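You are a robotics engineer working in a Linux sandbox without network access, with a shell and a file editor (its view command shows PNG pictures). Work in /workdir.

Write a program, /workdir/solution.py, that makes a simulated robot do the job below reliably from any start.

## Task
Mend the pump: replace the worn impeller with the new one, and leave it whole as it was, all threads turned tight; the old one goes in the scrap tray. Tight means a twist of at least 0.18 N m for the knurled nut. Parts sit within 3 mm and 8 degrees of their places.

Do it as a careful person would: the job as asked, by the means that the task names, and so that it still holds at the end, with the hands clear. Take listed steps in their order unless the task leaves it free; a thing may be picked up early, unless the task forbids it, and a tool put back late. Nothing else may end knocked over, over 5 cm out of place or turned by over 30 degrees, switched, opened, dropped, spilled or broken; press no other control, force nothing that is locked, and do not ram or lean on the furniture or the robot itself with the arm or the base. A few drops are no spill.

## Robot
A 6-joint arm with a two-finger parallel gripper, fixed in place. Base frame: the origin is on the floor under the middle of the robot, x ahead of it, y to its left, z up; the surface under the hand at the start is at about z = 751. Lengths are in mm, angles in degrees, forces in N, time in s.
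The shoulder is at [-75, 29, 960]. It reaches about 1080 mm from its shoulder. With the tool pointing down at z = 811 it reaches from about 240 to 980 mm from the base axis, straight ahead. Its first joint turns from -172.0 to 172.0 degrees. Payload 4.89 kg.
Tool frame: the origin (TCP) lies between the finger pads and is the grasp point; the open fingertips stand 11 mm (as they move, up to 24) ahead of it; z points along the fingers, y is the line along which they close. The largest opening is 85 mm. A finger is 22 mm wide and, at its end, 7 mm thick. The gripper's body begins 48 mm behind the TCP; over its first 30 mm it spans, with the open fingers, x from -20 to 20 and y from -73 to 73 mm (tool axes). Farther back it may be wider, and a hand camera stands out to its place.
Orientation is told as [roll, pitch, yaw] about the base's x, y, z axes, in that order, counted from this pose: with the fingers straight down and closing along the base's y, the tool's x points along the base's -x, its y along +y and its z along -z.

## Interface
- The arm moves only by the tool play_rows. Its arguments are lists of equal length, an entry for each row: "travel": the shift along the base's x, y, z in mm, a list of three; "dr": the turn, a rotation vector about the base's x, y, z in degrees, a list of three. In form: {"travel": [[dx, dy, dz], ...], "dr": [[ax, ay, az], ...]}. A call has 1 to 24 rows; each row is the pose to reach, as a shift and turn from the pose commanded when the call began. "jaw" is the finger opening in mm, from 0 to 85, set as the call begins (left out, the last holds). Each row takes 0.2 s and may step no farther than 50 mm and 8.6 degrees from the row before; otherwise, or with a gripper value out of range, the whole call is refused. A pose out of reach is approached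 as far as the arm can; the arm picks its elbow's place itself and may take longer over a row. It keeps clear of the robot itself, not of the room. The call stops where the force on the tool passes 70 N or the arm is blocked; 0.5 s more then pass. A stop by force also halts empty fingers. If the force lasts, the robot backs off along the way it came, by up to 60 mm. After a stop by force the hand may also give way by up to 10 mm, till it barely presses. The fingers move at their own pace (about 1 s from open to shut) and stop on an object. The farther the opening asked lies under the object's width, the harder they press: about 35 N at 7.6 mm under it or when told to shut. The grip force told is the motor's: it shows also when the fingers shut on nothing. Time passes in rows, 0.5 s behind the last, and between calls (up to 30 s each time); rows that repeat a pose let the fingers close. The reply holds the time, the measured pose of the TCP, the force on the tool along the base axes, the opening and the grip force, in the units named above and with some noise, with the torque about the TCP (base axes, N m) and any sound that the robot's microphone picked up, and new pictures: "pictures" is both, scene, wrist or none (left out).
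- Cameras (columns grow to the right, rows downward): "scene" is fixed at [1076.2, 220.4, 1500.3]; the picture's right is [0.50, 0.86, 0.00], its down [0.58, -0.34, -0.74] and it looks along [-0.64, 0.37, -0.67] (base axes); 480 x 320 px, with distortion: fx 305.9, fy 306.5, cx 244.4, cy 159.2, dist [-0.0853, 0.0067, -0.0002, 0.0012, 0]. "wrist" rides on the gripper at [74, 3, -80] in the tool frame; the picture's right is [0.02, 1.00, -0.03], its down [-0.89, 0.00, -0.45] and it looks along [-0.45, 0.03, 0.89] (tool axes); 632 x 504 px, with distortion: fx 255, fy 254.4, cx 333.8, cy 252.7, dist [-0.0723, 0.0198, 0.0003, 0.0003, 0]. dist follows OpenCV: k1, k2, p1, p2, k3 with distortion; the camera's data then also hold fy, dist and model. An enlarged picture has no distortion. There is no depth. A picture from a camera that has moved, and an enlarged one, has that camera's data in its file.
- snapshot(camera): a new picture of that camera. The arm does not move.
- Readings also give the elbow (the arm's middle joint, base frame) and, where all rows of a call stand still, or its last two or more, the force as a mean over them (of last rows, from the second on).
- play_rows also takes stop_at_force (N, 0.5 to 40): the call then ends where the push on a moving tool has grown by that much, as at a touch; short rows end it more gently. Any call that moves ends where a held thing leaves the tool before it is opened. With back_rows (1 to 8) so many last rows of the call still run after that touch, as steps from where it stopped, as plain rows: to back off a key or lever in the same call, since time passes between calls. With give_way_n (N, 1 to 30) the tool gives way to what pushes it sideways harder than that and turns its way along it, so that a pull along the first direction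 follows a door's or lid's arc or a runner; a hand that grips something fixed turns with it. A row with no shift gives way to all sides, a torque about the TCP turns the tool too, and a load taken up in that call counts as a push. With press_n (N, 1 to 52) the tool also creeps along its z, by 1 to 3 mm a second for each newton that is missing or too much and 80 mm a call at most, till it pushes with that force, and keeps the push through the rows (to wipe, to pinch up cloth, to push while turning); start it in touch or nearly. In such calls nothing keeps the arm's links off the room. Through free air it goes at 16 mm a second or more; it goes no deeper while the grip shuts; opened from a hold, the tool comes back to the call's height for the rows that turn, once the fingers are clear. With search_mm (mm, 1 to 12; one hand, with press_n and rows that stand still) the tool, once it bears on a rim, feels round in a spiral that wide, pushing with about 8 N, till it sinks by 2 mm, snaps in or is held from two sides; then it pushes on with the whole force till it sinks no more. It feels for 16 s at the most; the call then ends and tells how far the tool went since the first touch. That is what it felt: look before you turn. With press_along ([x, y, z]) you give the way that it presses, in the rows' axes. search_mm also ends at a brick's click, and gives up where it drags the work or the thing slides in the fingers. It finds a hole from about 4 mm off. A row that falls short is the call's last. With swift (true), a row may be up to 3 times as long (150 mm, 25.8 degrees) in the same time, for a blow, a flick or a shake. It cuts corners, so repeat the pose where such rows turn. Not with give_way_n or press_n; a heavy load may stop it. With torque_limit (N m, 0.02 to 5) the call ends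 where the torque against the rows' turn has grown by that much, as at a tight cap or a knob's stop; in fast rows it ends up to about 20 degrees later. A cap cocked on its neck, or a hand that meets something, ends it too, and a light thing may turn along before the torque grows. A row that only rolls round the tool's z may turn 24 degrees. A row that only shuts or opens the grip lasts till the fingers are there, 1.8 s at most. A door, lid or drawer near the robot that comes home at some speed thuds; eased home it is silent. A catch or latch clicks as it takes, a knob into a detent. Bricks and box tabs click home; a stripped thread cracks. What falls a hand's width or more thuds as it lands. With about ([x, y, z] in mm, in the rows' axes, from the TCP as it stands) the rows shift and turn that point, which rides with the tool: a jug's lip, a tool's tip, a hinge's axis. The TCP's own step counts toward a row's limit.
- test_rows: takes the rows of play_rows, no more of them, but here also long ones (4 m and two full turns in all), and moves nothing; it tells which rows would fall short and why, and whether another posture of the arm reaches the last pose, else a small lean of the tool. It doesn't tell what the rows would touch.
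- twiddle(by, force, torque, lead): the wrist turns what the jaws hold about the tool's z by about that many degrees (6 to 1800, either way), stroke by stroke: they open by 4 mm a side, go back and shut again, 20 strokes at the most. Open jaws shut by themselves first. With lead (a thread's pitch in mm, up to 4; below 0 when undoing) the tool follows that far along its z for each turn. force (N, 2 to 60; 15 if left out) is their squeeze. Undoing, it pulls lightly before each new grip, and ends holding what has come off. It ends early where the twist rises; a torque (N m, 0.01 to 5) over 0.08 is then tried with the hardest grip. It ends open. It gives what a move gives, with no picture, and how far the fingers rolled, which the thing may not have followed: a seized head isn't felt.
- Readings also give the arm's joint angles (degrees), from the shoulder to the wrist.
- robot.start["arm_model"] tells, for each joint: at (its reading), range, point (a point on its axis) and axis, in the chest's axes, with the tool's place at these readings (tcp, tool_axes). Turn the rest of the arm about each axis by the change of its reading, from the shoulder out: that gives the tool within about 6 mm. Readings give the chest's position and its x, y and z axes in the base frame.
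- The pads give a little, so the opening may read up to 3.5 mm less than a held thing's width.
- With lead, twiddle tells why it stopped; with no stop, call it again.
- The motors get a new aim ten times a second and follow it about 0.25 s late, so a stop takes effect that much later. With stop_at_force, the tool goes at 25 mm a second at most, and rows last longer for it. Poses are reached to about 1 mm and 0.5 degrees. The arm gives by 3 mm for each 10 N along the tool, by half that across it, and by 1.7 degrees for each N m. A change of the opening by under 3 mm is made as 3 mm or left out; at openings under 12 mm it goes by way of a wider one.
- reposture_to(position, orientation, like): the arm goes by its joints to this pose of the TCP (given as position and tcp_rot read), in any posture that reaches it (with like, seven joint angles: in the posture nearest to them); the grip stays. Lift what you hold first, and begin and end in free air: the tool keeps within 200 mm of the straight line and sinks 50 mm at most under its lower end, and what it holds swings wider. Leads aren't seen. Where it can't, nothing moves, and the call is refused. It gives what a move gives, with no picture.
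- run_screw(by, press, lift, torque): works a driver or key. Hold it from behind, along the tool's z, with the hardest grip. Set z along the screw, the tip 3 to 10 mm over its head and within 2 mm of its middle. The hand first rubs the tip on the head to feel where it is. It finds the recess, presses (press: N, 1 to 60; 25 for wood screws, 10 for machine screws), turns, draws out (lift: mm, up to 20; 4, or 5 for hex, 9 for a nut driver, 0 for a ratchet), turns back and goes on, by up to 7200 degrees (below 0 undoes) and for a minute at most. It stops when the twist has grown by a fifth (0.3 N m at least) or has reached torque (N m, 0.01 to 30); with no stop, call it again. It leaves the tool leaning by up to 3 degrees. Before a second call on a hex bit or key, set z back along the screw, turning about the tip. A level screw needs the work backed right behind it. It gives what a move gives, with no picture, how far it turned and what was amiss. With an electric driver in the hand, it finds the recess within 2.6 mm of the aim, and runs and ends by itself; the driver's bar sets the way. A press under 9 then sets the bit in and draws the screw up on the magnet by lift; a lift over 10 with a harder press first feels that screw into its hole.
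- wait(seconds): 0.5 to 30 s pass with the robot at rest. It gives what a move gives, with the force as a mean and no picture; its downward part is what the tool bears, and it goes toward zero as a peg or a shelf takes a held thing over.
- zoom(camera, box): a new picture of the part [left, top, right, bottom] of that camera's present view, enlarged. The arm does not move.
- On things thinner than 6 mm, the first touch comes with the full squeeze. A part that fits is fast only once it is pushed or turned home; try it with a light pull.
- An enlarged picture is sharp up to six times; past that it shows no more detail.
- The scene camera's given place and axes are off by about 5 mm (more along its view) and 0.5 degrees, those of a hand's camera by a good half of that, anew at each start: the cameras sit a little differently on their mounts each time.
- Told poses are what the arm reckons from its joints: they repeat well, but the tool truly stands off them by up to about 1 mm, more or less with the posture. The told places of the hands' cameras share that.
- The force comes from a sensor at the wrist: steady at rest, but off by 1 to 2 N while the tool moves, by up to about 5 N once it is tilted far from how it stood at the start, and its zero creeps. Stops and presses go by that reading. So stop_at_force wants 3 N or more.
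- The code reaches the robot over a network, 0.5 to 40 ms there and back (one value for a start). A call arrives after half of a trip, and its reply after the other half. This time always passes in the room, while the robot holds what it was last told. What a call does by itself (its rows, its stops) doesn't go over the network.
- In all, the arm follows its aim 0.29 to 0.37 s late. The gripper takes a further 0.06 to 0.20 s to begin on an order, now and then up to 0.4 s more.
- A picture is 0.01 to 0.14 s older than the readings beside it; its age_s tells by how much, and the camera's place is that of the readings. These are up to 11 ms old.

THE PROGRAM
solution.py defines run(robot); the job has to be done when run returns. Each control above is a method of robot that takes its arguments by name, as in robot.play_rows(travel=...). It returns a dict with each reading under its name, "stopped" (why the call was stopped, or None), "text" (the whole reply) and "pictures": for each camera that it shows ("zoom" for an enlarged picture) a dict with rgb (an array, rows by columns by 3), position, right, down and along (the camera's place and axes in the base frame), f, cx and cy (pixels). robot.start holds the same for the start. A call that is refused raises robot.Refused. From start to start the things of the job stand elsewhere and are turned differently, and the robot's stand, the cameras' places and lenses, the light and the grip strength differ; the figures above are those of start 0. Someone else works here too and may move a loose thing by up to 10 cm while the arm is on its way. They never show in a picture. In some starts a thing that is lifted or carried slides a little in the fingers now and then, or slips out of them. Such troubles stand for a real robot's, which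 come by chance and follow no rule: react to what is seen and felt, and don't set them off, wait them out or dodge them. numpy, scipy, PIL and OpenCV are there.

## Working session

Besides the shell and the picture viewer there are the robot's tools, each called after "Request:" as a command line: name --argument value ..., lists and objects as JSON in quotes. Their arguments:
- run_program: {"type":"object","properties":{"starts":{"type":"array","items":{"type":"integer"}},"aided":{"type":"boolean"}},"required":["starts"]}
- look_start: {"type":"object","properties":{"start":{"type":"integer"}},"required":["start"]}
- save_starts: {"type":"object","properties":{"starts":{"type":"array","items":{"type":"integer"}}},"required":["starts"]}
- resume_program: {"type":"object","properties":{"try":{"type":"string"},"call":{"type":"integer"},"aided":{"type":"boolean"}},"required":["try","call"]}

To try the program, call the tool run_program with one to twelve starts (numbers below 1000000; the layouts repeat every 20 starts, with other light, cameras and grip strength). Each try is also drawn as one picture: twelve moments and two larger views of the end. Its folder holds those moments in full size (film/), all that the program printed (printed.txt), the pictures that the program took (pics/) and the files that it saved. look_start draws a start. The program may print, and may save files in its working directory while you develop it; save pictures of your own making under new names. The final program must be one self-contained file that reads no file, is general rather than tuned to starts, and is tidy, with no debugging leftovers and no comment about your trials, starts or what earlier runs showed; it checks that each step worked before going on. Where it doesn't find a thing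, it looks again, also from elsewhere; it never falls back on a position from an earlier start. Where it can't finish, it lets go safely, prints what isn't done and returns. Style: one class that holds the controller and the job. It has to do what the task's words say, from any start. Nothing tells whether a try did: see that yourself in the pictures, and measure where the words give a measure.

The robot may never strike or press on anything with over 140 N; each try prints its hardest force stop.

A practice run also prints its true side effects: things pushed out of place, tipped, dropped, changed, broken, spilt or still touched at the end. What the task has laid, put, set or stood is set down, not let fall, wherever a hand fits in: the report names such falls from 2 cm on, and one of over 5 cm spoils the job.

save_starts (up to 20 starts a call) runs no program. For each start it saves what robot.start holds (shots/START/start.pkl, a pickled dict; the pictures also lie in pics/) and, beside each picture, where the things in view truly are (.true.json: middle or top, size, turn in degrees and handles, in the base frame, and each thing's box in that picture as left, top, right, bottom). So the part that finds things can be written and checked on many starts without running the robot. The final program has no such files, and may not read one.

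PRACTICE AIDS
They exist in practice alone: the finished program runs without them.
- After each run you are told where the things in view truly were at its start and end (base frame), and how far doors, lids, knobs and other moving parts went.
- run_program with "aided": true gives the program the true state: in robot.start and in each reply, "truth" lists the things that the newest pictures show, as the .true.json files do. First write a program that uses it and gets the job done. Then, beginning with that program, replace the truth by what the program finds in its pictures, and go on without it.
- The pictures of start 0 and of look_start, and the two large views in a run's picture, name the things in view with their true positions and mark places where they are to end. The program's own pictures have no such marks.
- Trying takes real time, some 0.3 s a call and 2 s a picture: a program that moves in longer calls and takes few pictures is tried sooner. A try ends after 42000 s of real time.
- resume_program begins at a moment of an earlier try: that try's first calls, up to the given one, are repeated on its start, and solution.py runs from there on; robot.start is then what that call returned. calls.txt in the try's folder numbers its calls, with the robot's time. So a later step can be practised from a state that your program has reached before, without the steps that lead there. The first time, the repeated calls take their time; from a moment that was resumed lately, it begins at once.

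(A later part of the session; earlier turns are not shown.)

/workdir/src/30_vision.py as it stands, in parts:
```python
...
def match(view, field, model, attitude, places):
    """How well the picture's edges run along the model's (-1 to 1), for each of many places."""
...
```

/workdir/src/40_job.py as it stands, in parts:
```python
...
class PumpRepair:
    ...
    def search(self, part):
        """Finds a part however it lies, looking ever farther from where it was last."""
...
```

```bash
cd /workdir && cat runs/022_start122/printed.txt | cut -c1-200 | head; grep -l "does not go onto" runs/022_*/printed.txt runs/022_*/log.txt; grep -n "^!" runs/022_start122/log.txt | head; sed -n 494,560p runs/022_start117/log.txt | cut -c1-200
```

```text
fit the new impeller: the new impeller does not go onto the shaft
screw on nut 3: the third nut slipped out of the fingers
The pump is mended.
runs/022_start122/printed.txt
828:! put_on_stud the third nut slipped out of the fingers
  c315 zoom pic 46 [59, 0, 508, 358]
    fit pic 46 n 290 [646.98 535.55 872.65] yaw -17.7 tilt 0.0 share 0.71 0.0s
< sight_pump [646.98 535.55 872.65] yaw -17.7 tilt 0.0 lifts [7. 7. 7.]
> fetch new impeller
> check_hold
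> sight new impeller 
  c316 zoom pic 47 [124, 193, 437, 443]
    fit pic 47 n 200 [697.42 567.99 915.43] yaw 85.5 tilt 5.6 share 0.40 0.0s
< sight new impeller [697.42 567.99 915.43] yaw 85.5 tilt 5.6 
< check_hold in_hand [-0.44 -0.06 45.47] yaw 126.9 tilt 174.8
> free_spot new impeller
  c317 t 502.3 6 [-135.3 -109.8   80.3] [-0.  -0.4 -1.4]  -> [561.6, 458.3, 1040.9] [-0.2, 0.1, 30.9] j 0.2 F [0.8, -0.4, -0.6] Tz 0.0 gap 20.7 34.9 
  c318 t 503.1 1 [0. 0. 0.] [0. 0. 0.]  -> [561.7, 458.4, 1040.9] [-0.2, 0.0, 30.9] j 0.2 F [0.8, -0.3, -0.6] Tz 0.01 gap 20.7 34.9 
  c319 snapshot pic 48 
< free_spot [374.98 703.55 753.83]
> set_down  753.8279605879874
  c320 t 506.8 14 [-189.7  241.7 -191.8] [ 3.1 -4.2 29.1]  -> [372.4, 700.4, 849.5] [-1.0, -5.3, 60.1] j -3.9 F [1.2, -0.1, 0.2] Tz 0.03 gap 20.7 34.5 
> check_hold
> sight new impeller 
  c321 t 507.6 1 [0. 0. 0.] [0. 0. 0.]  -> [372.5, 700.2, 849.7] [-1.0, -5.3, 60.0] j -3.9 F [1.0, 0.0, 0.4] Tz 0.03 gap 20.7 34.5 
  c322 zoom pic 49 [133, 195, 427, 429]
    fit pic 49 n 200 [375.04 703.89 807.96] yaw 109.4 tilt 3.3 share 0.44 0.0s
< sight new impeller [375.04 703.89 807.96] yaw 109.4 tilt 3.3 
< check_hold in_hand [-0.6   0.38 41.98] yaw 130.6 tilt 176.5
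  c323 t 508.5 1 [-0.   2.1 -6. ] [-3.3  0.1  0. ]  -> [372.8, 702.1, 843.4] [-2.5, -2.3, 60.1] j -3.4 F [0.6, -0.8, 0.9] Tz 0.02 gap 20.7 34.5 
  c324 t 510.8 8 [ -0.3   0.2 -39.7] [ 0.  -0.1  0. ] {'stop_at_force': 5} -> [372.0, 702.2, 804.2] [-2.5, -2.4, 60.1] j -3.4 F [0.2, -0.3, 1.1] Tz 0.0 gap 20.7 34.8 
  c325 t 512.3 11 [  0.5   0.1 -20.5] [-0.1 -0.1  0. ] {'stop_at_force': 5} -> [371.9, 702.2, 799.4] [-2.5, -2.3, 60.1] j -3.4 F [0.4, 0.5, 0.3] Tz 0.0 gap 20.7 34.9 stopped in row 5: the force on the
  c326 t 513.6 1 [0. 0. 0.] [0. 0. 0.] {'jaw': 34.679127949606354} -> [371.9, 702.2, 799.5] [-2.5, -2.3, 60.1] j -3.4 F [0.4, 0.7, 0.4] Tz 0.0 gap 34.7 0.0 
  c327 t 515.0 4 [-2.  -0.5 34.9] [0. 0. 0.]  -> [370.3, 701.6, 834.3] [-2.5, -2.3, 60.1] j -3.3 F [-0.1, -0.5, 0.6] Tz -0.01 gap 34.7 0.0 
> sight new impeller 
  c328 t 515.8 1 [0. 0. 0.] [0. 0. 0.]  -> [370.4, 701.7, 834.2] [-2.5, -2.3, 60.1] j -3.3 F [0.3, -0.4, 0.3] Tz 0.0 gap 34.7 0.0 
  c329 zoom pic 50 [157, 174, 410, 375]
    fit pic 50 n 200 [372.47 696.08 756.81] yaw 112.3 tilt 3.2 share 0.53 0.0s
< sight new impeller [372.47 696.08 756.81] yaw 112.3 tilt 3.2 
> pick_up new impeller
> grasp new impeller
> choose_grip new impeller
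< choose_grip (315, 0, 0, 0)
  c330 t 516.8 1 [-0.4 -8.8 -6.6] [1.5 1.1 7.3]  -> [369.7, 692.6, 828.0] [-1.1, -3.3, 67.4] j -11.5 F [0.8, 0.5, 0.1] Tz 0.01 gap 34.7 0.0 
> sight new impeller  8
  c331 t 517.6 1 [0. 0. 0.] [0. 0. 0.]  -> [369.8, 692.7, 828.1] [-1.1, -3.3, 67.3] j -11.4 F [0.4, 0.9, 0.4] Tz 0.02 gap 34.7 0.0 
  c332 zoom pic 51 [152, 174, 414, 383]
    fit pic 51 n 200 [372.42 696.17 753.78] yaw 107.9 tilt 0.1 share 0.80 0.0s
< sight new impeller [372.42 696.17 753.78] yaw 107.9 tilt 0.1 
  c333 t 518.8 2 [  2.6   3.5 -17.7] [-2.5  2.4 -4.3]  -> [372.6, 696.4, 810.6] [0.0, 0.2, 63.1] j -7.4 F [0.3, -0.2, -0.1] Tz -0.01 gap 34.7 0.1 
  c334 t 520.4 5 [ -0.2  -0.2 -20.9] [ 0.2 -0.1 -0.2] {'stop_at_force': 5} -> [372.3, 696.2, 789.2] [0.0, 0.2, 63.2] j -7.4 F [0.6, 0.0, 0.4] Tz 0.02 gap 34.7 0.1 
  c335 t 521.8 1 [0. 0. 0.] [0. 0. 0.] {'jaw': 0} -> [372.2, 696.2, 789.2] [0.0, 0.2, 63.2] j -7.4 F [0.5, -0.1, 0.5] Tz 0.03 gap 21.1 34.6 
  c336 t 523.7 6 [ 0.   0.1 30. ] [0. 0. 0.] {'stop_at_force': 12} -> [372.2, 696.0, 819.2] [0.0, 0.2, 63.2] j -7.4 F [1.0, -0.5, -0.6] Tz -0.01 gap 21.1 34.4 
> check_hold
> sight new impeller 
  c337 t 524.5 1 [0. 0. 0.] [0. 0. 0.]  -> [372.2, 696.0, 819.0] [0.0, 0.2, 63.2] j -7.4 F [1.0, -0.5, -0.7] Tz 0.0 gap 21.1 35.6 
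  c338 zoom pic 52 [117, 196, 440, 453]
    fit pic 52 n 200 [372.34 696.53 783.46] yaw 107.9 tilt 0.3 share 0.70 0.0s
< sight new impeller [372.34 696.53 783.46] yaw 107.9 tilt 0.3 
< check_hold in_hand [-0.66  0.11 35.54] yaw 135.3 tilt 179.5
  c339 t 528.6 17 [ 274.5 -160.7  120.9] [ -0.2   0.2 -35.5]  -> [647.0, 535.4, 940.4] [0.2, 0.3, 27.6] j 5.0 F [0.9, -0.1, 0.3] Tz 0.01 gap 21.1 35.5 
> line_up  26.08066441464725 
> check_hold
> sight new impeller 
  c340 t 529.5 1 [0. 0. 0.] [0. 0. 0.]  -> [646.9, 535.4, 940.5] [0.2, 0.2, 27.6] j 5.0 F [1.1, -0.1, 0.1] Tz 0.0 gap 21.1 35.1 
  c341 zoom pic 53 [119, 197, 440, 452]
    fit pic 53 n 200 [646.47 535.8  905.58] yaw 72.4 tilt 0.2 share 0.65 0.0s
< sight new impeller [646.47 535.8  905.58] yaw 72.4 tilt 0.2 
< check_hold in_hand [ 0.08  0.43 34.93] yaw 135.2 tilt 179.8
  c342 t 530.8 3 [  0.5  -0.1 -24.4] [-0.2 -0.1 -0. ]  -> [646.8, 535.7, 916.4] [0.2, 0.2, 27.6] j 5.0 F [0.2, -0.2, 0.0] Tz 0.02 gap 21.1 34.6 
  c343 t 531.6 1 [ 0.6 -0.4 -0.3] [-0.2 -0.1 -0. ]  -> [647.5, 534.9, 915.1] [-0.3, 0.1, 27.6] j 5.1 F [0.4, -0.7, 0.9] Tz 0.02 gap 21.1 34.7 
  c344 t 532.4 1 [-0.1  0.4  1. ] [ 0.2  0.2 -0. ]  -> [647.6, 535.1, 916.3] [-0.3, 0.1, 27.6] j 5.1 F [0.4, -0.5, 0.6] Tz 0.01 gap 21.1 34.8 
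```

```bash
cd /workdir && n=$(grep -n "attempt fit the new" runs/022_start122/log.txt | head -1 | cut -d: -f1); sed -n "$n,+95p" runs/022_start122/log.txt | cut -c1-210
```

```text
> attempt fit the new impeller 
> sight_pump
  c290 t 478.2 1 [0. 0. 0.] [0. 0. 0.] {'jaw': 40.0} -> [318.8, 611.6, 1083.7] [-0.2, 0.3, 55.2] j 0.3 F [-0.3, -0.3, -0.2] Tz -0.01 gap 40.3 0.1 
  c291 t 480.1 6 [ 160.7    1.1 -120.1] [  0.4  -0.  -10. ]  -> [479.6, 612.6, 963.4] [-0.2, -0.2, 45.3] j -0.1 F [-0.1, 0.4, 0.0] Tz -0.01 gap 40.3 0.0 
  c292 t 481.0 1 [0. 0. 0.] [0. 0. 0.]  -> [479.3, 612.5, 963.6] [-0.2, -0.3, 45.3] j -0.1 F [0.0, 0.6, 0.2] Tz 0.0 gap 40.3 0.1 
  c293 zoom pic 41 [119, 37, 490, 333]
    fit pic 41 n 290 [454.97 587.73 874.54] yaw 19.1 tilt 0.0 share 0.68 0.0s
< sight_pump [454.97 587.73 874.54] yaw 19.1 tilt 0.0 lifts [7. 7. 7.]
> fetch new impeller
> pick_up new impeller
> grasp new impeller
> choose_grip new impeller
< choose_grip (0, 0, 0, 0)
  c294 t 482.7 1 [0. 0. 0.] [0. 0. 0.] {'jaw': 37.05318636150855} -> [479.3, 612.5, 963.6] [-0.2, -0.3, 45.3] j -0.1 F [0.0, 0.4, -0.1] Tz -0.01 gap 37.1 0.0 
  c295 t 485.6 11 [ 200.1   -5.3 -130.1] [  0.    0.4 -32. ]  -> [679.8, 607.5, 833.6] [0.1, 0.3, 13.4] j 22.1 F [0.2, 0.1, -0.4] Tz 0.01 gap 37.1 0.0 
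> sight new impeller  8
  c296 t 486.5 1 [0. 0. 0.] [0. 0. 0.]  -> [679.6, 607.3, 833.7] [0.1, 0.3, 13.4] j 22.1 F [0.1, 0.0, -0.1] Tz 0.01 gap 37.1 0.1 
  c297 zoom pic 42 [187, 167, 414, 347]
    fit pic 42 n 200 [679.2  607.48 763.31] yaw 13.4 tilt 0.2 share 0.84 0.0s
< sight new impeller [679.2  607.48 763.31] yaw 13.4 tilt 0.2 
  c298 t 487.7 2 [ -0.4   0.2 -13.3] [-0.  -0.3 -0. ]  -> [678.7, 607.5, 820.7] [-0.2, -0.1, 13.4] j 22.2 F [0.5, 0.0, 0.0] Tz 0.02 gap 37.1 0.1 
  c299 t 489.4 5 [  0.5  -0.  -21.3] [ 0.2  0.1 -0. ] {'stop_at_force': 5} -> [679.9, 607.6, 799.1] [-0.2, -0.1, 13.4] j 22.2 F [-0.1, 0.1, -0.2] Tz -0.01 gap 37.1 0.0 
  c300 t 490.9 1 [0. 0. 0.] [0. 0. 0.] {'jaw': 0} -> [679.8, 607.5, 799.0] [0.4, 0.0, 13.0] j 22.4 F [0.3, 0.2, 0.5] Tz 0.0 gap 20.8 38.6 
  c301 t 492.8 6 [ 0.  -0.2 30. ] [0. 0. 0.] {'stop_at_force': 12} -> [680.1, 607.6, 829.2] [0.3, 0.0, 13.0] j 22.4 F [0.2, -0.5, -0.8] Tz -0.02 gap 20.8 39.2 
> check_hold
> sight new impeller 
  c302 t 493.7 1 [0. 0. 0.] [0. 0. 0.]  -> [680.1, 607.6, 829.0] [0.3, 0.0, 13.0] j 22.4 F [0.5, -0.3, -1.2] Tz -0.02 gap 20.8 39.2 
  c303 zoom pic 43 [163, 189, 429, 400]
    fit pic 43 n 200 [678.48 607.48 794.5 ] yaw 13.9 tilt 0.2 share 0.70 0.0s
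< sight new impeller [678.48 607.48 794.5 ] yaw 13.9 tilt 0.2 
< check_hold in_hand [ 1.6   0.06 34.5 ] yaw 179.1 tilt 179.5
  c304 t 497.3 14 [-223.5  -19.7  112.5] [0.2 0.1 4.8]  -> [455.9, 588.1, 941.6] [0.3, 0.0, 17.9] j 27.2 F [0.2, 0.1, -0.5] Tz 0.01 gap 20.8 38.6 
> line_up  26.461986096683468 
> check_hold
> sight new impeller 
  c305 t 498.2 1 [0. 0. 0.] [0. 0. 0.]  -> [456.1, 587.9, 941.6] [0.3, 0.0, 17.9] j 27.1 F [0.2, -0.1, -0.5] Tz 0.0 gap 20.8 39.1 
  c306 zoom pic 44 [163, 187, 431, 401]
    fit pic 44 n 200 [454.37 587.65 907.33] yaw 18.7 tilt 0.4 share 0.66 0.0s
< sight new impeller [454.37 587.65 907.33] yaw 18.7 tilt 0.4 
< check_hold in_hand [ 1.73  0.11 34.27] yaw 179.2 tilt 179.3
  c307 t 499.6 3 [  0.6  -0.1 -23.9] [0.4 0.  0. ]  -> [456.6, 587.7, 917.5] [0.7, -0.3, 17.9] j 27.0 F [-0.2, 0.1, 0.1] Tz -0.01 gap 20.8 38.7 
  c308 t 501.9 20 [  0.1   0.1 -29.3] [-0.1  0.2  0. ] {'stop_at_force': 5} -> [456.1, 587.7, 909.8] [0.7, -0.3, 17.9] j 27.0 F [0.2, 1.0, 0.4] Tz 0.02 gap 20.8 38.9 stopped in row 9: the force on the tool chan
> back_off
  c309 t 503.6 5 [ 0.   0.  43.8] [0. 0. 0.]  -> [456.9, 587.6, 953.6] [1.0, 0.0, 17.9] j 26.9 F [-0.1, 0.0, -0.5] Tz 0.0 gap 20.8 38.3 
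> sight_pump
  c310 t 505.1 4 [40.4 42.7 10. ] [-0.9 -0.5 27.3]  -> [496.7, 630.3, 962.9] [-0.1, -0.1, 45.4] j -0.1 F [0.0, 0.0, -0.7] Tz 0.0 gap 20.8 38.9 
  c311 t 506.0 1 [0. 0. 0.] [0. 0. 0.]  -> [496.7, 630.2, 963.2] [0.0, -0.1, 45.3] j -0.1 F [0.1, -0.3, -0.4] Tz -0.01 gap 20.8 39.1 
  c312 zoom pic 45 [94, 0, 515, 336]
    fit pic 45 n 290 [454.7  587.58 874.54] yaw 19.2 tilt 0.0 share 0.68 0.0s
< sight_pump [454.7  587.58 874.54] yaw 19.2 tilt 0.0 lifts [7. 7. 7.]
> fetch new impeller
> check_hold
> sight new impeller 
  c313 zoom pic 46 [162, 187, 431, 401]
    fit pic 46 n 200 [495.7  629.21 928.25] yaw 46.0 tilt 0.5 share 0.64 0.0s
< sight new impeller [495.7  629.21 928.25] yaw 46.0 tilt 0.5 
< check_hold in_hand [ 1.47  0.01 34.94] yaw 179.3 tilt 179.5
  c314 t 508.1 6 [-40.5 -42.5 -21.3] [  0.4   0.4 -27.2]  -> [456.4, 588.2, 941.6] [0.1, 0.2, 18.0] j 27.1 F [0.0, 0.3, -0.3] Tz 0.02 gap 20.8 38.5 
> line_up  26.461986096683468 
> check_hold
> sight new impeller 
  c315 t 509.0 1 [0. 0. 0.] [0. 0. 0.]  -> [456.5, 588.0, 941.8] [0.1, 0.2, 18.0] j 27.0 F [0.1, 0.3, -0.3] Tz 0.01 gap 20.8 39.0 
  c316 zoom pic 47 [164, 187, 430, 400]
    fit pic 47 n 200 [454.79 587.62 907.53] yaw 18.9 tilt 0.5 share 0.67 0.0s
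< sight new impeller [454.79 587.62 907.53] yaw 18.9 tilt 0.5 
< check_hold in_hand [ 1.63  0.1  34.27] yaw 179.1 tilt 179.5
  c317 t 510.4 3 [ -0.1  -0.3 -24.1] [ 0.5 -0.1 -0.1]  -> [456.4, 587.9, 917.7] [0.5, -0.2, 18.0] j 26.9 F [-0.1, 0.2, -0.2] Tz 0.01 gap 20.8 38.6 
  c318 t 512.7 20 [ -0.   -0.2 -29.5] [-0.   0.1 -0.1] {'stop_at_force': 5} -> [455.8, 587.7, 909.4] [0.5, -0.1, 18.0] j 27.0 F [0.2, 0.2, 0.8] Tz 0.02 gap 20.8 39.0 stopped in row 8: the force on the tool chan
  c319 t 515.8 12 [0. 0. 0.] [0. 0. 0.] {'press_n': 20, 'press_along': [0, 0, -1]} -> [456.2, 587.7, 902.5] [0.7, -0.1, 18.1] j 26.8 F [-5.1, -2.0, 19.6] Tz 0.06 gap 20.8 38.6 
> sight new impeller 
  c320 t 516.6 1 [0. 0. 0.] [0. 0. 0.]  -> [456.2, 587.7, 902.4] [0.7, -0.2, 18.1] j 26.8 F [-5.1, -1.9, 19.3] Tz 0.06 gap 20.8 39.3 
  c321 zoom pic 48 [181, 187, 414, 373]
    fit pic 48 n 200 [455.73 587.86 866.86] yaw 18.5 tilt 0.3 share 0.80 0.0s
< sight new impeller [455.73 587.86 866.86] yaw 18.5 tilt 0.3 
  c322 t 519.9 12 [0. 0. 0.] [0. 0. 0.] {'press_n': 35, 'press_along': [0, 0, -1]} -> [456.6, 588.7, 891.2] [0.6, -0.5, 18.1] j 27.0 F [-6.4, -0.7, 35.0] Tz -0.04 gap 20.8 38.4 
> sight new impeller 
  c323 t 520.8 1 [0. 0. 0.] [0. 0. 0.]  -> [456.7, 588.7, 891.2] [0.6, -0.5, 18.1] j 27.0 F [-6.3, -1.0, 34.8] Tz -0.02 gap 20.8 38.8 
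  c324 zoom pic 49 [168, 192, 421, 393]
    fit pic 49 n 200 [455.77 588.52 857.36] yaw 18.6 tilt 0.3 share 0.77 0.0s
< sight new impeller [455.77 588.52 857.36] yaw 18.6 tilt 0.3 
  c325 t 523.5 10 [0. 0. 0.] [0. 0. 0.] {'press_n': 3, 'press_along': [0, 0, -1]} -> [456.7, 588.6, 891.2] [0.6, -0.5, 18.1] j 26.9 F [0.7, 3.1, 2.6] Tz 0.01 gap 20.8 39.1 
  c326 t 525.0 1 [0. 0. 0.] [0. 0. 0.] {'jaw': 35.05318636150855} -> [456.7, 588.7, 891.2] [0.6, -0.4, 18.1] j 27.0 F [0.3, 0.6, 0.0] Tz 0.0 gap 34.9 0.0 
  c327 t 526.5 4 [ 0.  0. 40.] [0. 0. 0.]  -> [456.6, 587.7, 928.8] [0.9, -0.1, 18.1] j 26.7 F [0.7, 0.4, -0.8] Tz -0.03 gap 34.9 0.1 
> sight_pump
  c328 t 527.6 1 [0. 0. 0.] [0. 0. 0.] {'jaw': 40.0} -> [456.6, 587.7, 928.8] [0.9, -0.1, 18.1] j 26.7 F [0.5, 0.0, -0.8] Tz -0.01 gap 39.7 0.0 
  c329 t 529.5 6 [22.8 24.7 34.8] [-0.8 -0.4 27.1]  -> [479.1, 612.5, 963.5] [-0.2, -0.1, 44.9] j 0.4 F [-0.1, -0.1, 0.0] Tz 0.0 gap 39.7 0.1 
  c330 t 530.4 1 [0. 0. 0.] [0. 0. 0.]  -> [479.0, 612.2, 963.6] [-0.2, 0.0, 45.0] j 0.3 F [0.1, -0.1, 0.0] Tz -0.01 gap 39.7 0.1 
  c331 zoom pic 50 [119, 38, 489, 333]
    fit pic 50 n 290 [455.2  588.06 874.54] yaw 19.1 tilt 0.0 share 0.64 0.0s
< sight_pump [455.2  588.06 874.54] yaw 19.1 tilt 0.0 lifts [7. 7. 7.]
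> check_home new impeller
> sight new impeller 
  c332 zoom pic 51 [205, 101, 405, 260]
    fit pic 51 n 200 [455.65 588.4  857.25] yaw 18.6 tilt 0.2 share 0.87 0.0s
< sight new impeller [455.65 588.4  857.25] yaw 18.6 tilt 0.2 
> attempt put the cover back 
```

```bash
cd /workdir && cat > dev/shaftstat.py <<'EOF'
import glob,re
import numpy as np
for f in sorted(glob.glob('runs/0[12]*_start*/log.txt')):
    L=open(f).read().split('\n')
    for i,l in enumerate(L):
        m=re.match(r"> line_up\s+(2[4-9]\.\d+|3[01]\.\d+)",l)
        if not m: continue
        blk=L[i:i+25]
        if not any('sight new impeller' in b for b in blk[:4]): continue
        scale=(float(m.group(1))-5)/21
        prev=None
        for j,b in enumerate(blk):
            mm=re.search(r"c\d+ t [\d.]+ \d+ \[([^\]]+)\] \[[^\]]+\] (\{.*\})? ?-> \[([^\]]+)\]",b)
            if not mm: continue
            z=float(mm.group(3).split(',')[2])
            if mm.group(2) and 'stop_at_force' in mm.group(2):
                dz=float(mm.group(1).split()[2]); goal=prev+dz+3
                nxt=[]
                for b2 in L[i+j+1:i+j+22]:
                    m2=re.search(r"'press_n': (\d+).*-> \[([^\]]+)\]",b2)
                    if m2: nxt.append((int(m2.group(1)),round(float(m2.group(2).split(',')[2])-goal,1)))
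                print(f[5:-8],'scale %.3f'%scale,'stop over home %.1f  /scale %.1f'%(z-goal,(z-goal)/scale),nxt)
                break
            prev=z
EOF
python3 dev/shaftstat.py | awk '{print}' | sort -k9 -n | tail -60
```

```text
018_start52 scale 1.021 stop over home 12.7  /scale 12.4 [(20, 0.6), (35, -2.1), (3, -2.0)]
022_start115 scale 1.100 stop over home 14.2  /scale 12.9 [(20, 0.3), (35, -1.7), (3, -1.7)]
014_start46 scale 1.096 stop over home 14.7  /scale 13.4 [(20, 0.2), (35, -3.1)]
022_start118 scale 0.991 stop over home 13.3  /scale 13.4 [(20, -0.1), (35, -2.4), (3, -2.3)]
022_start72 scale 1.021 stop over home 14.0  /scale 13.7 [(20, 0.1), (35, -1.7), (3, -1.7)]
012_start21 scale 1.061 stop over home 14.6  /scale 13.8 [(20, 0.0), (35, -0.5)]
021_start60 scale 1.001 stop over home 13.9  /scale 13.9 [(20, 0.5), (35, -1.2), (3, -1.1)]
021_start69 scale 1.073 stop over home 14.9  /scale 13.9 [(20, 0.3), (35, 0.1), (3, 0.1)]
021_start73 scale 1.097 stop over home 15.3  /scale 13.9 [(20, -0.1), (35, -2.0), (3, -1.9)]
022_start114 scale 0.994 stop over home 13.9  /scale 14.0 [(20, 0.5), (35, 0.3), (3, 0.4)]
022_start120 scale 1.000 stop over home 14.1  /scale 14.1 [(20, 0.6), (35, -2.5), (3, -2.4)]
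012_start25 scale 1.050 stop over home 14.9  /scale 14.2 [(20, 0.2), (35, 0.1)]
018_start56 scale 1.058 stop over home 15.0  /scale 14.2 [(20, 8.8), (35, 0.3), (3, 0.4)]
018_start57 scale 1.005 stop over home 14.3  /scale 14.2 [(20, 2.3), (35, -1.8), (3, -1.7)]
019_start100 scale 1.004 stop over home 14.3  /scale 14.2 [(20, 0.5), (35, -4.9), (3, -4.9)]
012_start26 scale 1.101 stop over home 15.7  /scale 14.3 [(20, 9.7), (35, 0.5)]
022_start121 scale 1.058 stop over home 15.1  /scale 14.3 [(20, 4.3), (35, -2.2), (3, -2.2)]
012_start34 scale 0.994 stop over home 14.3  /scale 14.4 [(20, 0.5), (35, -2.6)]
012_start36 scale 1.057 stop over home 15.2  /scale 14.4 [(20, 4.3), (35, -1.9)]
017_start49 scale 1.071 stop over home 15.4  /scale 14.4 [(20, 9.8), (35, -4.0)]
019_start102 scale 1.017 stop over home 14.7  /scale 14.4 [(20, 4.5), (35, -2.1), (3, -2.0)]
019_start110 scale 1.122 stop over home 16.2  /scale 14.4 [(20, 5.2), (35, -1.5), (3, -1.5)]
012_start22 scale 1.020 stop over home 14.8  /scale 14.5 [(20, 0.7), (35, -1.4)]
018_start55 scale 1.103 stop over home 16.0  /scale 14.5 [(20, 4.5), (35, -2.6), (3, -2.5)]
022_start112 scale 1.023 stop over home 14.8  /scale 14.5 [(20, 0.6), (35, -1.8), (3, -1.8)]
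017_start57 scale 1.005 stop over home 14.7  /scale 14.6 [(20, 0.6), (35, -1.3)]
012_start20 scale 1.002 stop over home 14.7  /scale 14.7 [(20, 0.5), (35, -2.8)]
012_start33 scale 1.104 stop over home 16.5  /scale 14.9 [(20, 8.1), (35, -1.8), (48, -1.8)]
021_start75 scale 1.095 stop over home 16.4  /scale 15.0 [(20, 9.0), (35, -3.0), (3, -2.9)]
019_start106 scale 1.105 stop over home 16.7  /scale 15.1 [(20, 8.2), (35, -1.8), (3, -1.7)]
017_start56 scale 1.061 stop over home 16.1  /scale 15.2 [(20, 7.3), (35, 0.5)]
012_start24 scale 1.055 stop over home 16.1  /scale 15.3 [(20, 10.9), (35, -1.7)]
021_start64 scale 1.056 stop over home 16.2  /scale 15.3 [(20, 12.1), (35, -2.7), (3, -2.7)]
018_start43 scale 1.130 stop over home 17.4  /scale 15.4 [(20, 13.4), (35, -3.0), (3, -3.0)]
019_start105 scale 1.054 stop over home 16.3  /scale 15.5 [(20, 9.4), (35, -2.6), (3, -2.6)]
022_start116 scale 1.061 stop over home 16.4  /scale 15.5 [(20, 6.2), (35, -2.9), (3, -2.9)]
018_start49 scale 1.070 stop over home 16.7  /scale 15.6 [(20, 10.6), (35, -3.1), (3, -3.1)]
014_start48 scale 1.091 stop over home 17.1  /scale 15.7 [(20, 11.1), (35, -3.3)]
021_start66 scale 1.097 stop over home 17.2  /scale 15.7 [(20, 11.3), (35, -3.1), (3, -3.1)]
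017_start47 scale 1.132 stop over home 17.9  /scale 15.8 [(20, 11.7), (35, -2.5)]
021_start76 scale 1.053 stop over home 16.6  /scale 15.8 [(20, 10.7), (35, -3.3), (3, -3.3)]
022_start113 scale 1.098 stop over home 17.5  /scale 15.9 [(20, 11.1), (35, -3.0), (3, -3.1)]
012_start30 scale 1.120 stop over home 17.9  /scale 16.0 [(20, 11.4), (35, -2.1)]
019_start101 scale 1.056 stop over home 17.0  /scale 16.1 [(20, 11.8), (35, -0.9), (3, -0.9)]
017_start43 scale 1.127 stop over home 18.3  /scale 16.2 [(20, 13.1), (35, -2.2)]
017_start44 scale 1.057 stop over home 17.1  /scale 16.2 [(20, 7.4), (35, -2.5)]
017_start51 scale 0.986 stop over home 16.3  /scale 16.5 [(20, 10.9), (35, 0.9)]
019_start104 scale 1.057 stop over home 17.4  /scale 16.5 [(20, 11.8), (35, -1.7), (3, -1.7)]
017_start53 scale 1.098 stop over home 18.2  /scale 16.6 [(20, 10.8), (35, -0.9)]
019_start108 scale 1.087 stop over home 18.0  /scale 16.6 [(20, 13.2), (35, -3.0), (3, -2.9)]
022_start117 scale 1.004 stop over home 16.8  /scale 16.7 [(20, 10.4), (35, -0.8), (3, -0.7)]
019_start103 scale 1.128 stop over home 19.0  /scale 16.8 [(20, 9.1), (35, -1.0), (3, -1.0)]
022_start119 scale 1.079 stop over home 18.1  /scale 16.8 [(20, 12.0), (35, -6.6), (3, -6.6)]
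019_start109 scale 1.068 stop over home 18.0  /scale 16.9 [(20, 1.1), (35, -1.5), (3, -1.5)]
019_start107 scale 1.134 stop over home 19.3  /scale 17.0 [(20, 1.7), (35, -1.6), (3, -1.6)]
019_start111 scale 0.983 stop over home 16.8  /scale 17.1 [(20, 0.9), (35, -1.9), (3, -1.9)]
012_start27 scale 1.137 stop over home 19.7  /scale 17.3 [(20, 12.9), (35, -1.8)]
022_start122 scale 1.022 stop over home 18.2  /scale 17.8 [(20, 11.3), (35, 0.0), (3, 0.0)]
018_start41 scale 1.055 stop over home 18.9  /scale 17.9 [(20, 12.2), (35, -0.9), (3, -0.9)]
022_start122 scale 1.022 stop over home 18.6  /scale 18.2 []
```

```bash
cd /workdir && cat dev/wrap.py; cat dev/ed.py; cat dev/inject.py; cat runs/0{18,19,21,22}_*/printed.txt | sed -E 's/(first|second|third) nut/N nut/; s/nut [123]/nut/' | cut -c1-110 | sort | uniq -c | sort -rn | head -50
```

```text
# ======== development wrapper ========
import pickle as _pk, time as _tm, traceback as _tb
np.set_printoptions(precision=2, suppress=True, linewidth=200)
_LOG = []
def _log(*a): _LOG.append(' '.join(str(x) for x in a))
def _ps(p): return 'None' if p is None else '%s yaw %.1f tilt %.1f' % (p[:3,3], bearing(p[:3,0]), tilt_of(p))
class _Rec:
    def __init__(s, r): s._r = r; s.start = r.start; s.Refused = r.Refused; s.calls = []; s.truth = None; s.npic = 0
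    def __getattr__(s, name):
        def call(**kw):
            try: rep = getattr(s._r, name)(**kw)
            except s.Refused as e:
                _log('   REFUSED', name, e); s.calls.append((name, kw, str(e))); raise
            if rep.get('t', 0) > 3200: raise TimeoutError('dev cap')
            slim = dict(rep); slim['pictures'] = {k: {a: b for a, b in v.items() if a != 'rgb'} for k, v in (rep.get('pictures') or {}).items()}
            s.calls.append((name, kw, slim))
            if slim['pictures']: s.truth = rep.get('truth'); s.npic += 1; _log('  c%d' % len(s.calls), name, 'pic', s.npic, kw.get('box', ''))
            else:
                extra = [l for l in rep['text'].split('\n') if not l.startswith(('t:', 'position', 'tcp_rot', 'contact_f', 'ft_t', 'finger_gap', 'gripper_f', 'joint', 'elbow', 'chest', 'mean force', 'truth'))]
                _log('  c%d' % len(s.calls), 't', rep['t'], len(kw.get('travel', [])), np.round(kw['travel'][-1], 1), np.round(kw['dr'][-1], 1), {k: v for k, v in kw.items() if k not in ('travel', 'dr')} or '', '->', rep['position'], rep['tcp_rot'], 'j', rep['joint angles'][-1], 'F', rep['contact_force'], 'Tz', rep['ft_torque'][2], 'gap', rep['finger_gap'], rep['gripper_force'], ' | '.join(e[:150] for e in extra))
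            return rep
        return call
def _hook(job, rec):
    def wrap(name, after=None):
        f = getattr(job, name, None)
        if f is None: return
        def g(*a, **k):
            _log('>', name, *[getattr(x, 'name', x if isinstance(x, (str, float, int)) else '') for x in a])
            try: r = f(*a, **k)
            except RuntimeError as e:
                _log('!', name, e); raise
            if after: _log('<', name, after(r, *a))
            return r
        setattr(job, name, g)
    def truth(part, pose):
        if pose is None or not rec.truth: return ''
        c = apply(pose, part.top/2*UP); key = {'nut': 'nut', 'cover': 'cover'}.get(part.kind, part.name)
        T = [t for t in rec.truth if key in t['name']]
        if not T: return ''
        t = min(T, key=lambda t: np.linalg.norm(c-t['centre'])); tc = np.array(t['centre'])
        if part.kind == 'cover': tc = tc - 9.6*job.scale*heading(t['yaw']+90)
        return 'ERR %s yaw %.1f tilt %s' % (c-tc, wrapped(bearing(pose[:3,0])-t['yaw'], part.period or 1e-9), t['tilt'])
    wrap('sight', lambda r, part, *a: '%s %s %s' % (part.name, _ps(r), truth(part, r)))
    wrap('survey', lambda r: 'mount %s scale %.4f pump %s table %.1f' % (job.mount_error, job.scale, _ps(job.pump), job.table))
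    wrap('sight_pump', lambda r: '%s lifts %s' % (_ps(job.pump), np.array([n.lift for n in job.nuts])))
    wrap('find_tray', lambda r: (job.tray.middle, job.tray.width)); wrap('free_spot', lambda r, p: r); wrap('is_scrapped', lambda r: r); wrap('comes_free', lambda r: r); wrap('twist_up', lambda r, *a: r)
    wrap('check_hold', lambda r: 'in_hand %s' % _ps(job.in_hand)); wrap('choose_grip', lambda r, p: r); wrap('likely_places', lambda r, p, c: '%s %s' % (c, r))
    wrap('identify', lambda r, part, *a: '%s %s %s' % (part.name, _ps(r), truth(part, r)))
    for n in 'attempt find grasp set_down fetch line_up unscrew put_on_stud lower_onto run_down check_home back_off search retrieve pick_up turn_over'.split(): wrap(n)
    global best_fit, fit_from_afar
    fa = fit_from_afar
    def fit_from_afar(*a):
        r = fa(*a); _log('    afar', _ps(r[0]), round(r[1])); return r
    bf = best_fit
    def best_fit(view, model, guess, *a, **k):
        t = _tm.process_time(); r = bf(view, model, guess, *a, **k); _log('    fit pic', rec.npic, 'n', len(model.points), _ps(r[0]), 'share %.2f' % r[1], '%.1fs' % (_tm.process_time()-t))
        rec.fits.append(dict(pic=rec.npic, model=model, guess=guess, pose=r[0], share=r[1], camera=view.camera, tool=view.tool, gap=view.gap, screens=view.screens, a=a, k=k, truth=rec.truth)); return r
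def run(robot):
    rec = _Rec(robot); rec.fits = []; job = PumpRepair(rec); _hook(job, rec)
    try: _main(job, rec)
    except Exception: print(_tb.format_exc()[-900:])
    finally:
        _pk.dump(dict(start=robot.start, calls=rec.calls, fits=rec.fits), open('rec.pkl', 'wb')); open('log.txt', 'w').write('\n'.join(_LOG)+'\n')
def _main(job, rec): job.run()
import re
def sub(path, old, new):
    s=open(path).read(); assert s.count(old)==1, (path, old[:60], s.count(old)); open(path,'w').write(s.replace(old,new))
def _rep(path, pattern, new):
    s=open(path).read(); m=re.search(pattern, s, re.S|re.M); assert m, pattern
    tail=m.group(0)[len(m.group(0).rstrip('\n')):]
    open(path,'w').write(s[:m.start()]+(new.strip('\n')+tail if new else '')+s[m.end():])
def method(name, new, path='/workdir/src/40_job.py'): _rep(path, r'^(    @\w+\n)?    def %s\(.*?(?=^    (def |@|# ---)|^\S|\Z)'%name, new)
def func(path, name, new): _rep(path, r'^def %s\(.*?(?=^\S|\Z)'%name, new)
G,M,V,J=['/workdir/src/'+n for n in ('10_geometry.py','20_models.py','30_vision.py','40_job.py')]

_DROPS = 3
def _main(job, rec):
    rng = np.random.default_rng(int(abs(rec.start['position'][0] * 10 + rec.start['pictures']['wrist']['cx'] * 100)))
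    pool = [('first nut', 'take'), ('second nut', 'take'), ('third nut', 'take'), ('first nut', 'screw'), ('second nut', 'screw'), ('third nut', 'screw')]
    big = [('cover', 'take'), ('cover', 'put the cover'), ('worn impeller', 'put'), ('new impeller', 'fit')]
    plan = [pool[i] for i in rng.permutation(6)[:_DROPS]] + [big[i] for i in rng.permutation(4)[:2]]
    plan = {k: rng.uniform(0, 1) for k in plan}; state = dict(step='', far=False)
    att = job.attempt
    def attempt(words, *a): state.update(step=words, far=False); return att(words, *a)
    job.attempt = attempt
    real = rec.__getattr__('play_rows')
    def play_rows(**kw):
        p = job.held
        key = p and next((k for k in plan if k[0] == p.name and state['step'].startswith(k[1])), None)
        if key and not p.on_pump and set(kw) == {'travel', 'dr'}:
            T, D = np.array(kw['travel']), np.array(kw['dr']); home = job.home_of(p)[:3, 3]
            d = level_distance(p.pose[:3, 3] + T, home); inbound = key[1] in ('screw', 'fit', 'put the cover')
            at = max(plan[key] - 0.4, 0.01) * (110 if p.kind == 'nut' else 90)
            hit = np.flatnonzero(d < at + 3 if inbound else d > at)
            if len(hit) and len(T) > 2:
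                k = hit[0]; del plan[key]
                if k: real(travel=T[:k].tolist(), dr=D[:k].tolist())
                o = T[k - 1] if k else 0
                rep = real(travel=(T[k:k + 2] - o).tolist(), dr=[[0, 0, 0]] * len(T[k:k + 2]), jaw=float(p.width + 20))
                _log('INJECT', key, round(at)); print('DROP', key, round(at))
                return {**rep, 'stopped': 'the held thing left the tool'}
        return real(**kw)
    rec.play_rows = play_rows
    job.run()
     35 The pump is mended.
     23 put the cover back: the cover is not between the fingers
     16 take off nut: the N nut slipped out of the fingers
     13 screw on nut: the N nut slipped out of the fingers
     11 take off nut: the N nut lies so that the fingers cannot get at it
     10 put the worn impeller in the tray: the scrap tray is nowhere to be seen
      7 put the worn impeller in the tray: the worn impeller slipped out of the fingers
      5 fit the new impeller: the new impeller slipped out of the fingers
      5 DROP ('N nut', 'take') 1
      4 screw on nut: the arm does not get there
      4 screw on nut: the N nut is no longer where it was seen
      4 put the cover back: the cover is no longer where it was seen
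      4 DROP ('N nut', 'screw') 1
      3 take off the cover: the cover slipped out of the fingers
      3 screw on nut: the N nut was not reached, for the hand met something
      3 put the cover back: the cover slipped out of the fingers
      2 screw on nut: the N nut is not between the fingers
      2 fit the new impeller: the new impeller is no longer where it was seen
      2 Not done: put the cover back; screw on nut; screw on nut 2; screw on nut 3; tighten nut 1; tighten nut 2; tigh
      2 DROP ('worn impeller', 'put') 12
      2 DROP ('new impeller', 'fit') 1
      2 DROP ('cover', 'put the cover') 1
      1 take off the cover: the arm was stopped (stopped in row 1: the force on the tool passed its limit at 70 N (the
      1 take off nut: the N nut is not between the fingers
      1 put the worn impeller in the tray: the worn impeller is not to be seen in the pump
      1 put the worn impeller in the tray: the cover was not reached, for the hand met something
      1 n rows],
      1 fit the new impeller: the new impeller does not go onto the shaft
      1 fit the new impeller: something is in the way under the new impeller
      1 TimeoutError: dev cap
      1 Not done: take off nut; take off the cover; put the worn impeller in the tray; fit the new impeller; put the c
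      1 Not done: put the worn impeller in the tray; fit the new impeller; put the cover back; screw on nut; screw on 
      1 DROP ('worn impeller', 'put') 39
      1 DROP ('worn impeller', 'put') 34
      1 DROP ('worn impeller', 'put') 29
      1 DROP ('new impeller', 'fit') 7
      1 DROP ('new impeller', 'fit') 47
      1 DROP ('new impeller', 'fit') 16
      1 DROP ('cover', 'take') 14
      1 DROP ('cover', 'put the cover') 20
      1 DROP ('N nut', 'take') 8
      1 DROP ('N nut', 'take') 6
      1 DROP ('N nut', 'take') 59
      1 DROP ('N nut', 'take') 53
      1 DROP ('N nut', 'take') 3
      1 DROP ('N nut', 'take') 20
      1 DROP ('N nut', 'take') 14
      1 DROP ('N nut', 'screw') 28
      1 DROP ('N nut', 'screw') 14
      1   File "solution.py", line 760, in play
```

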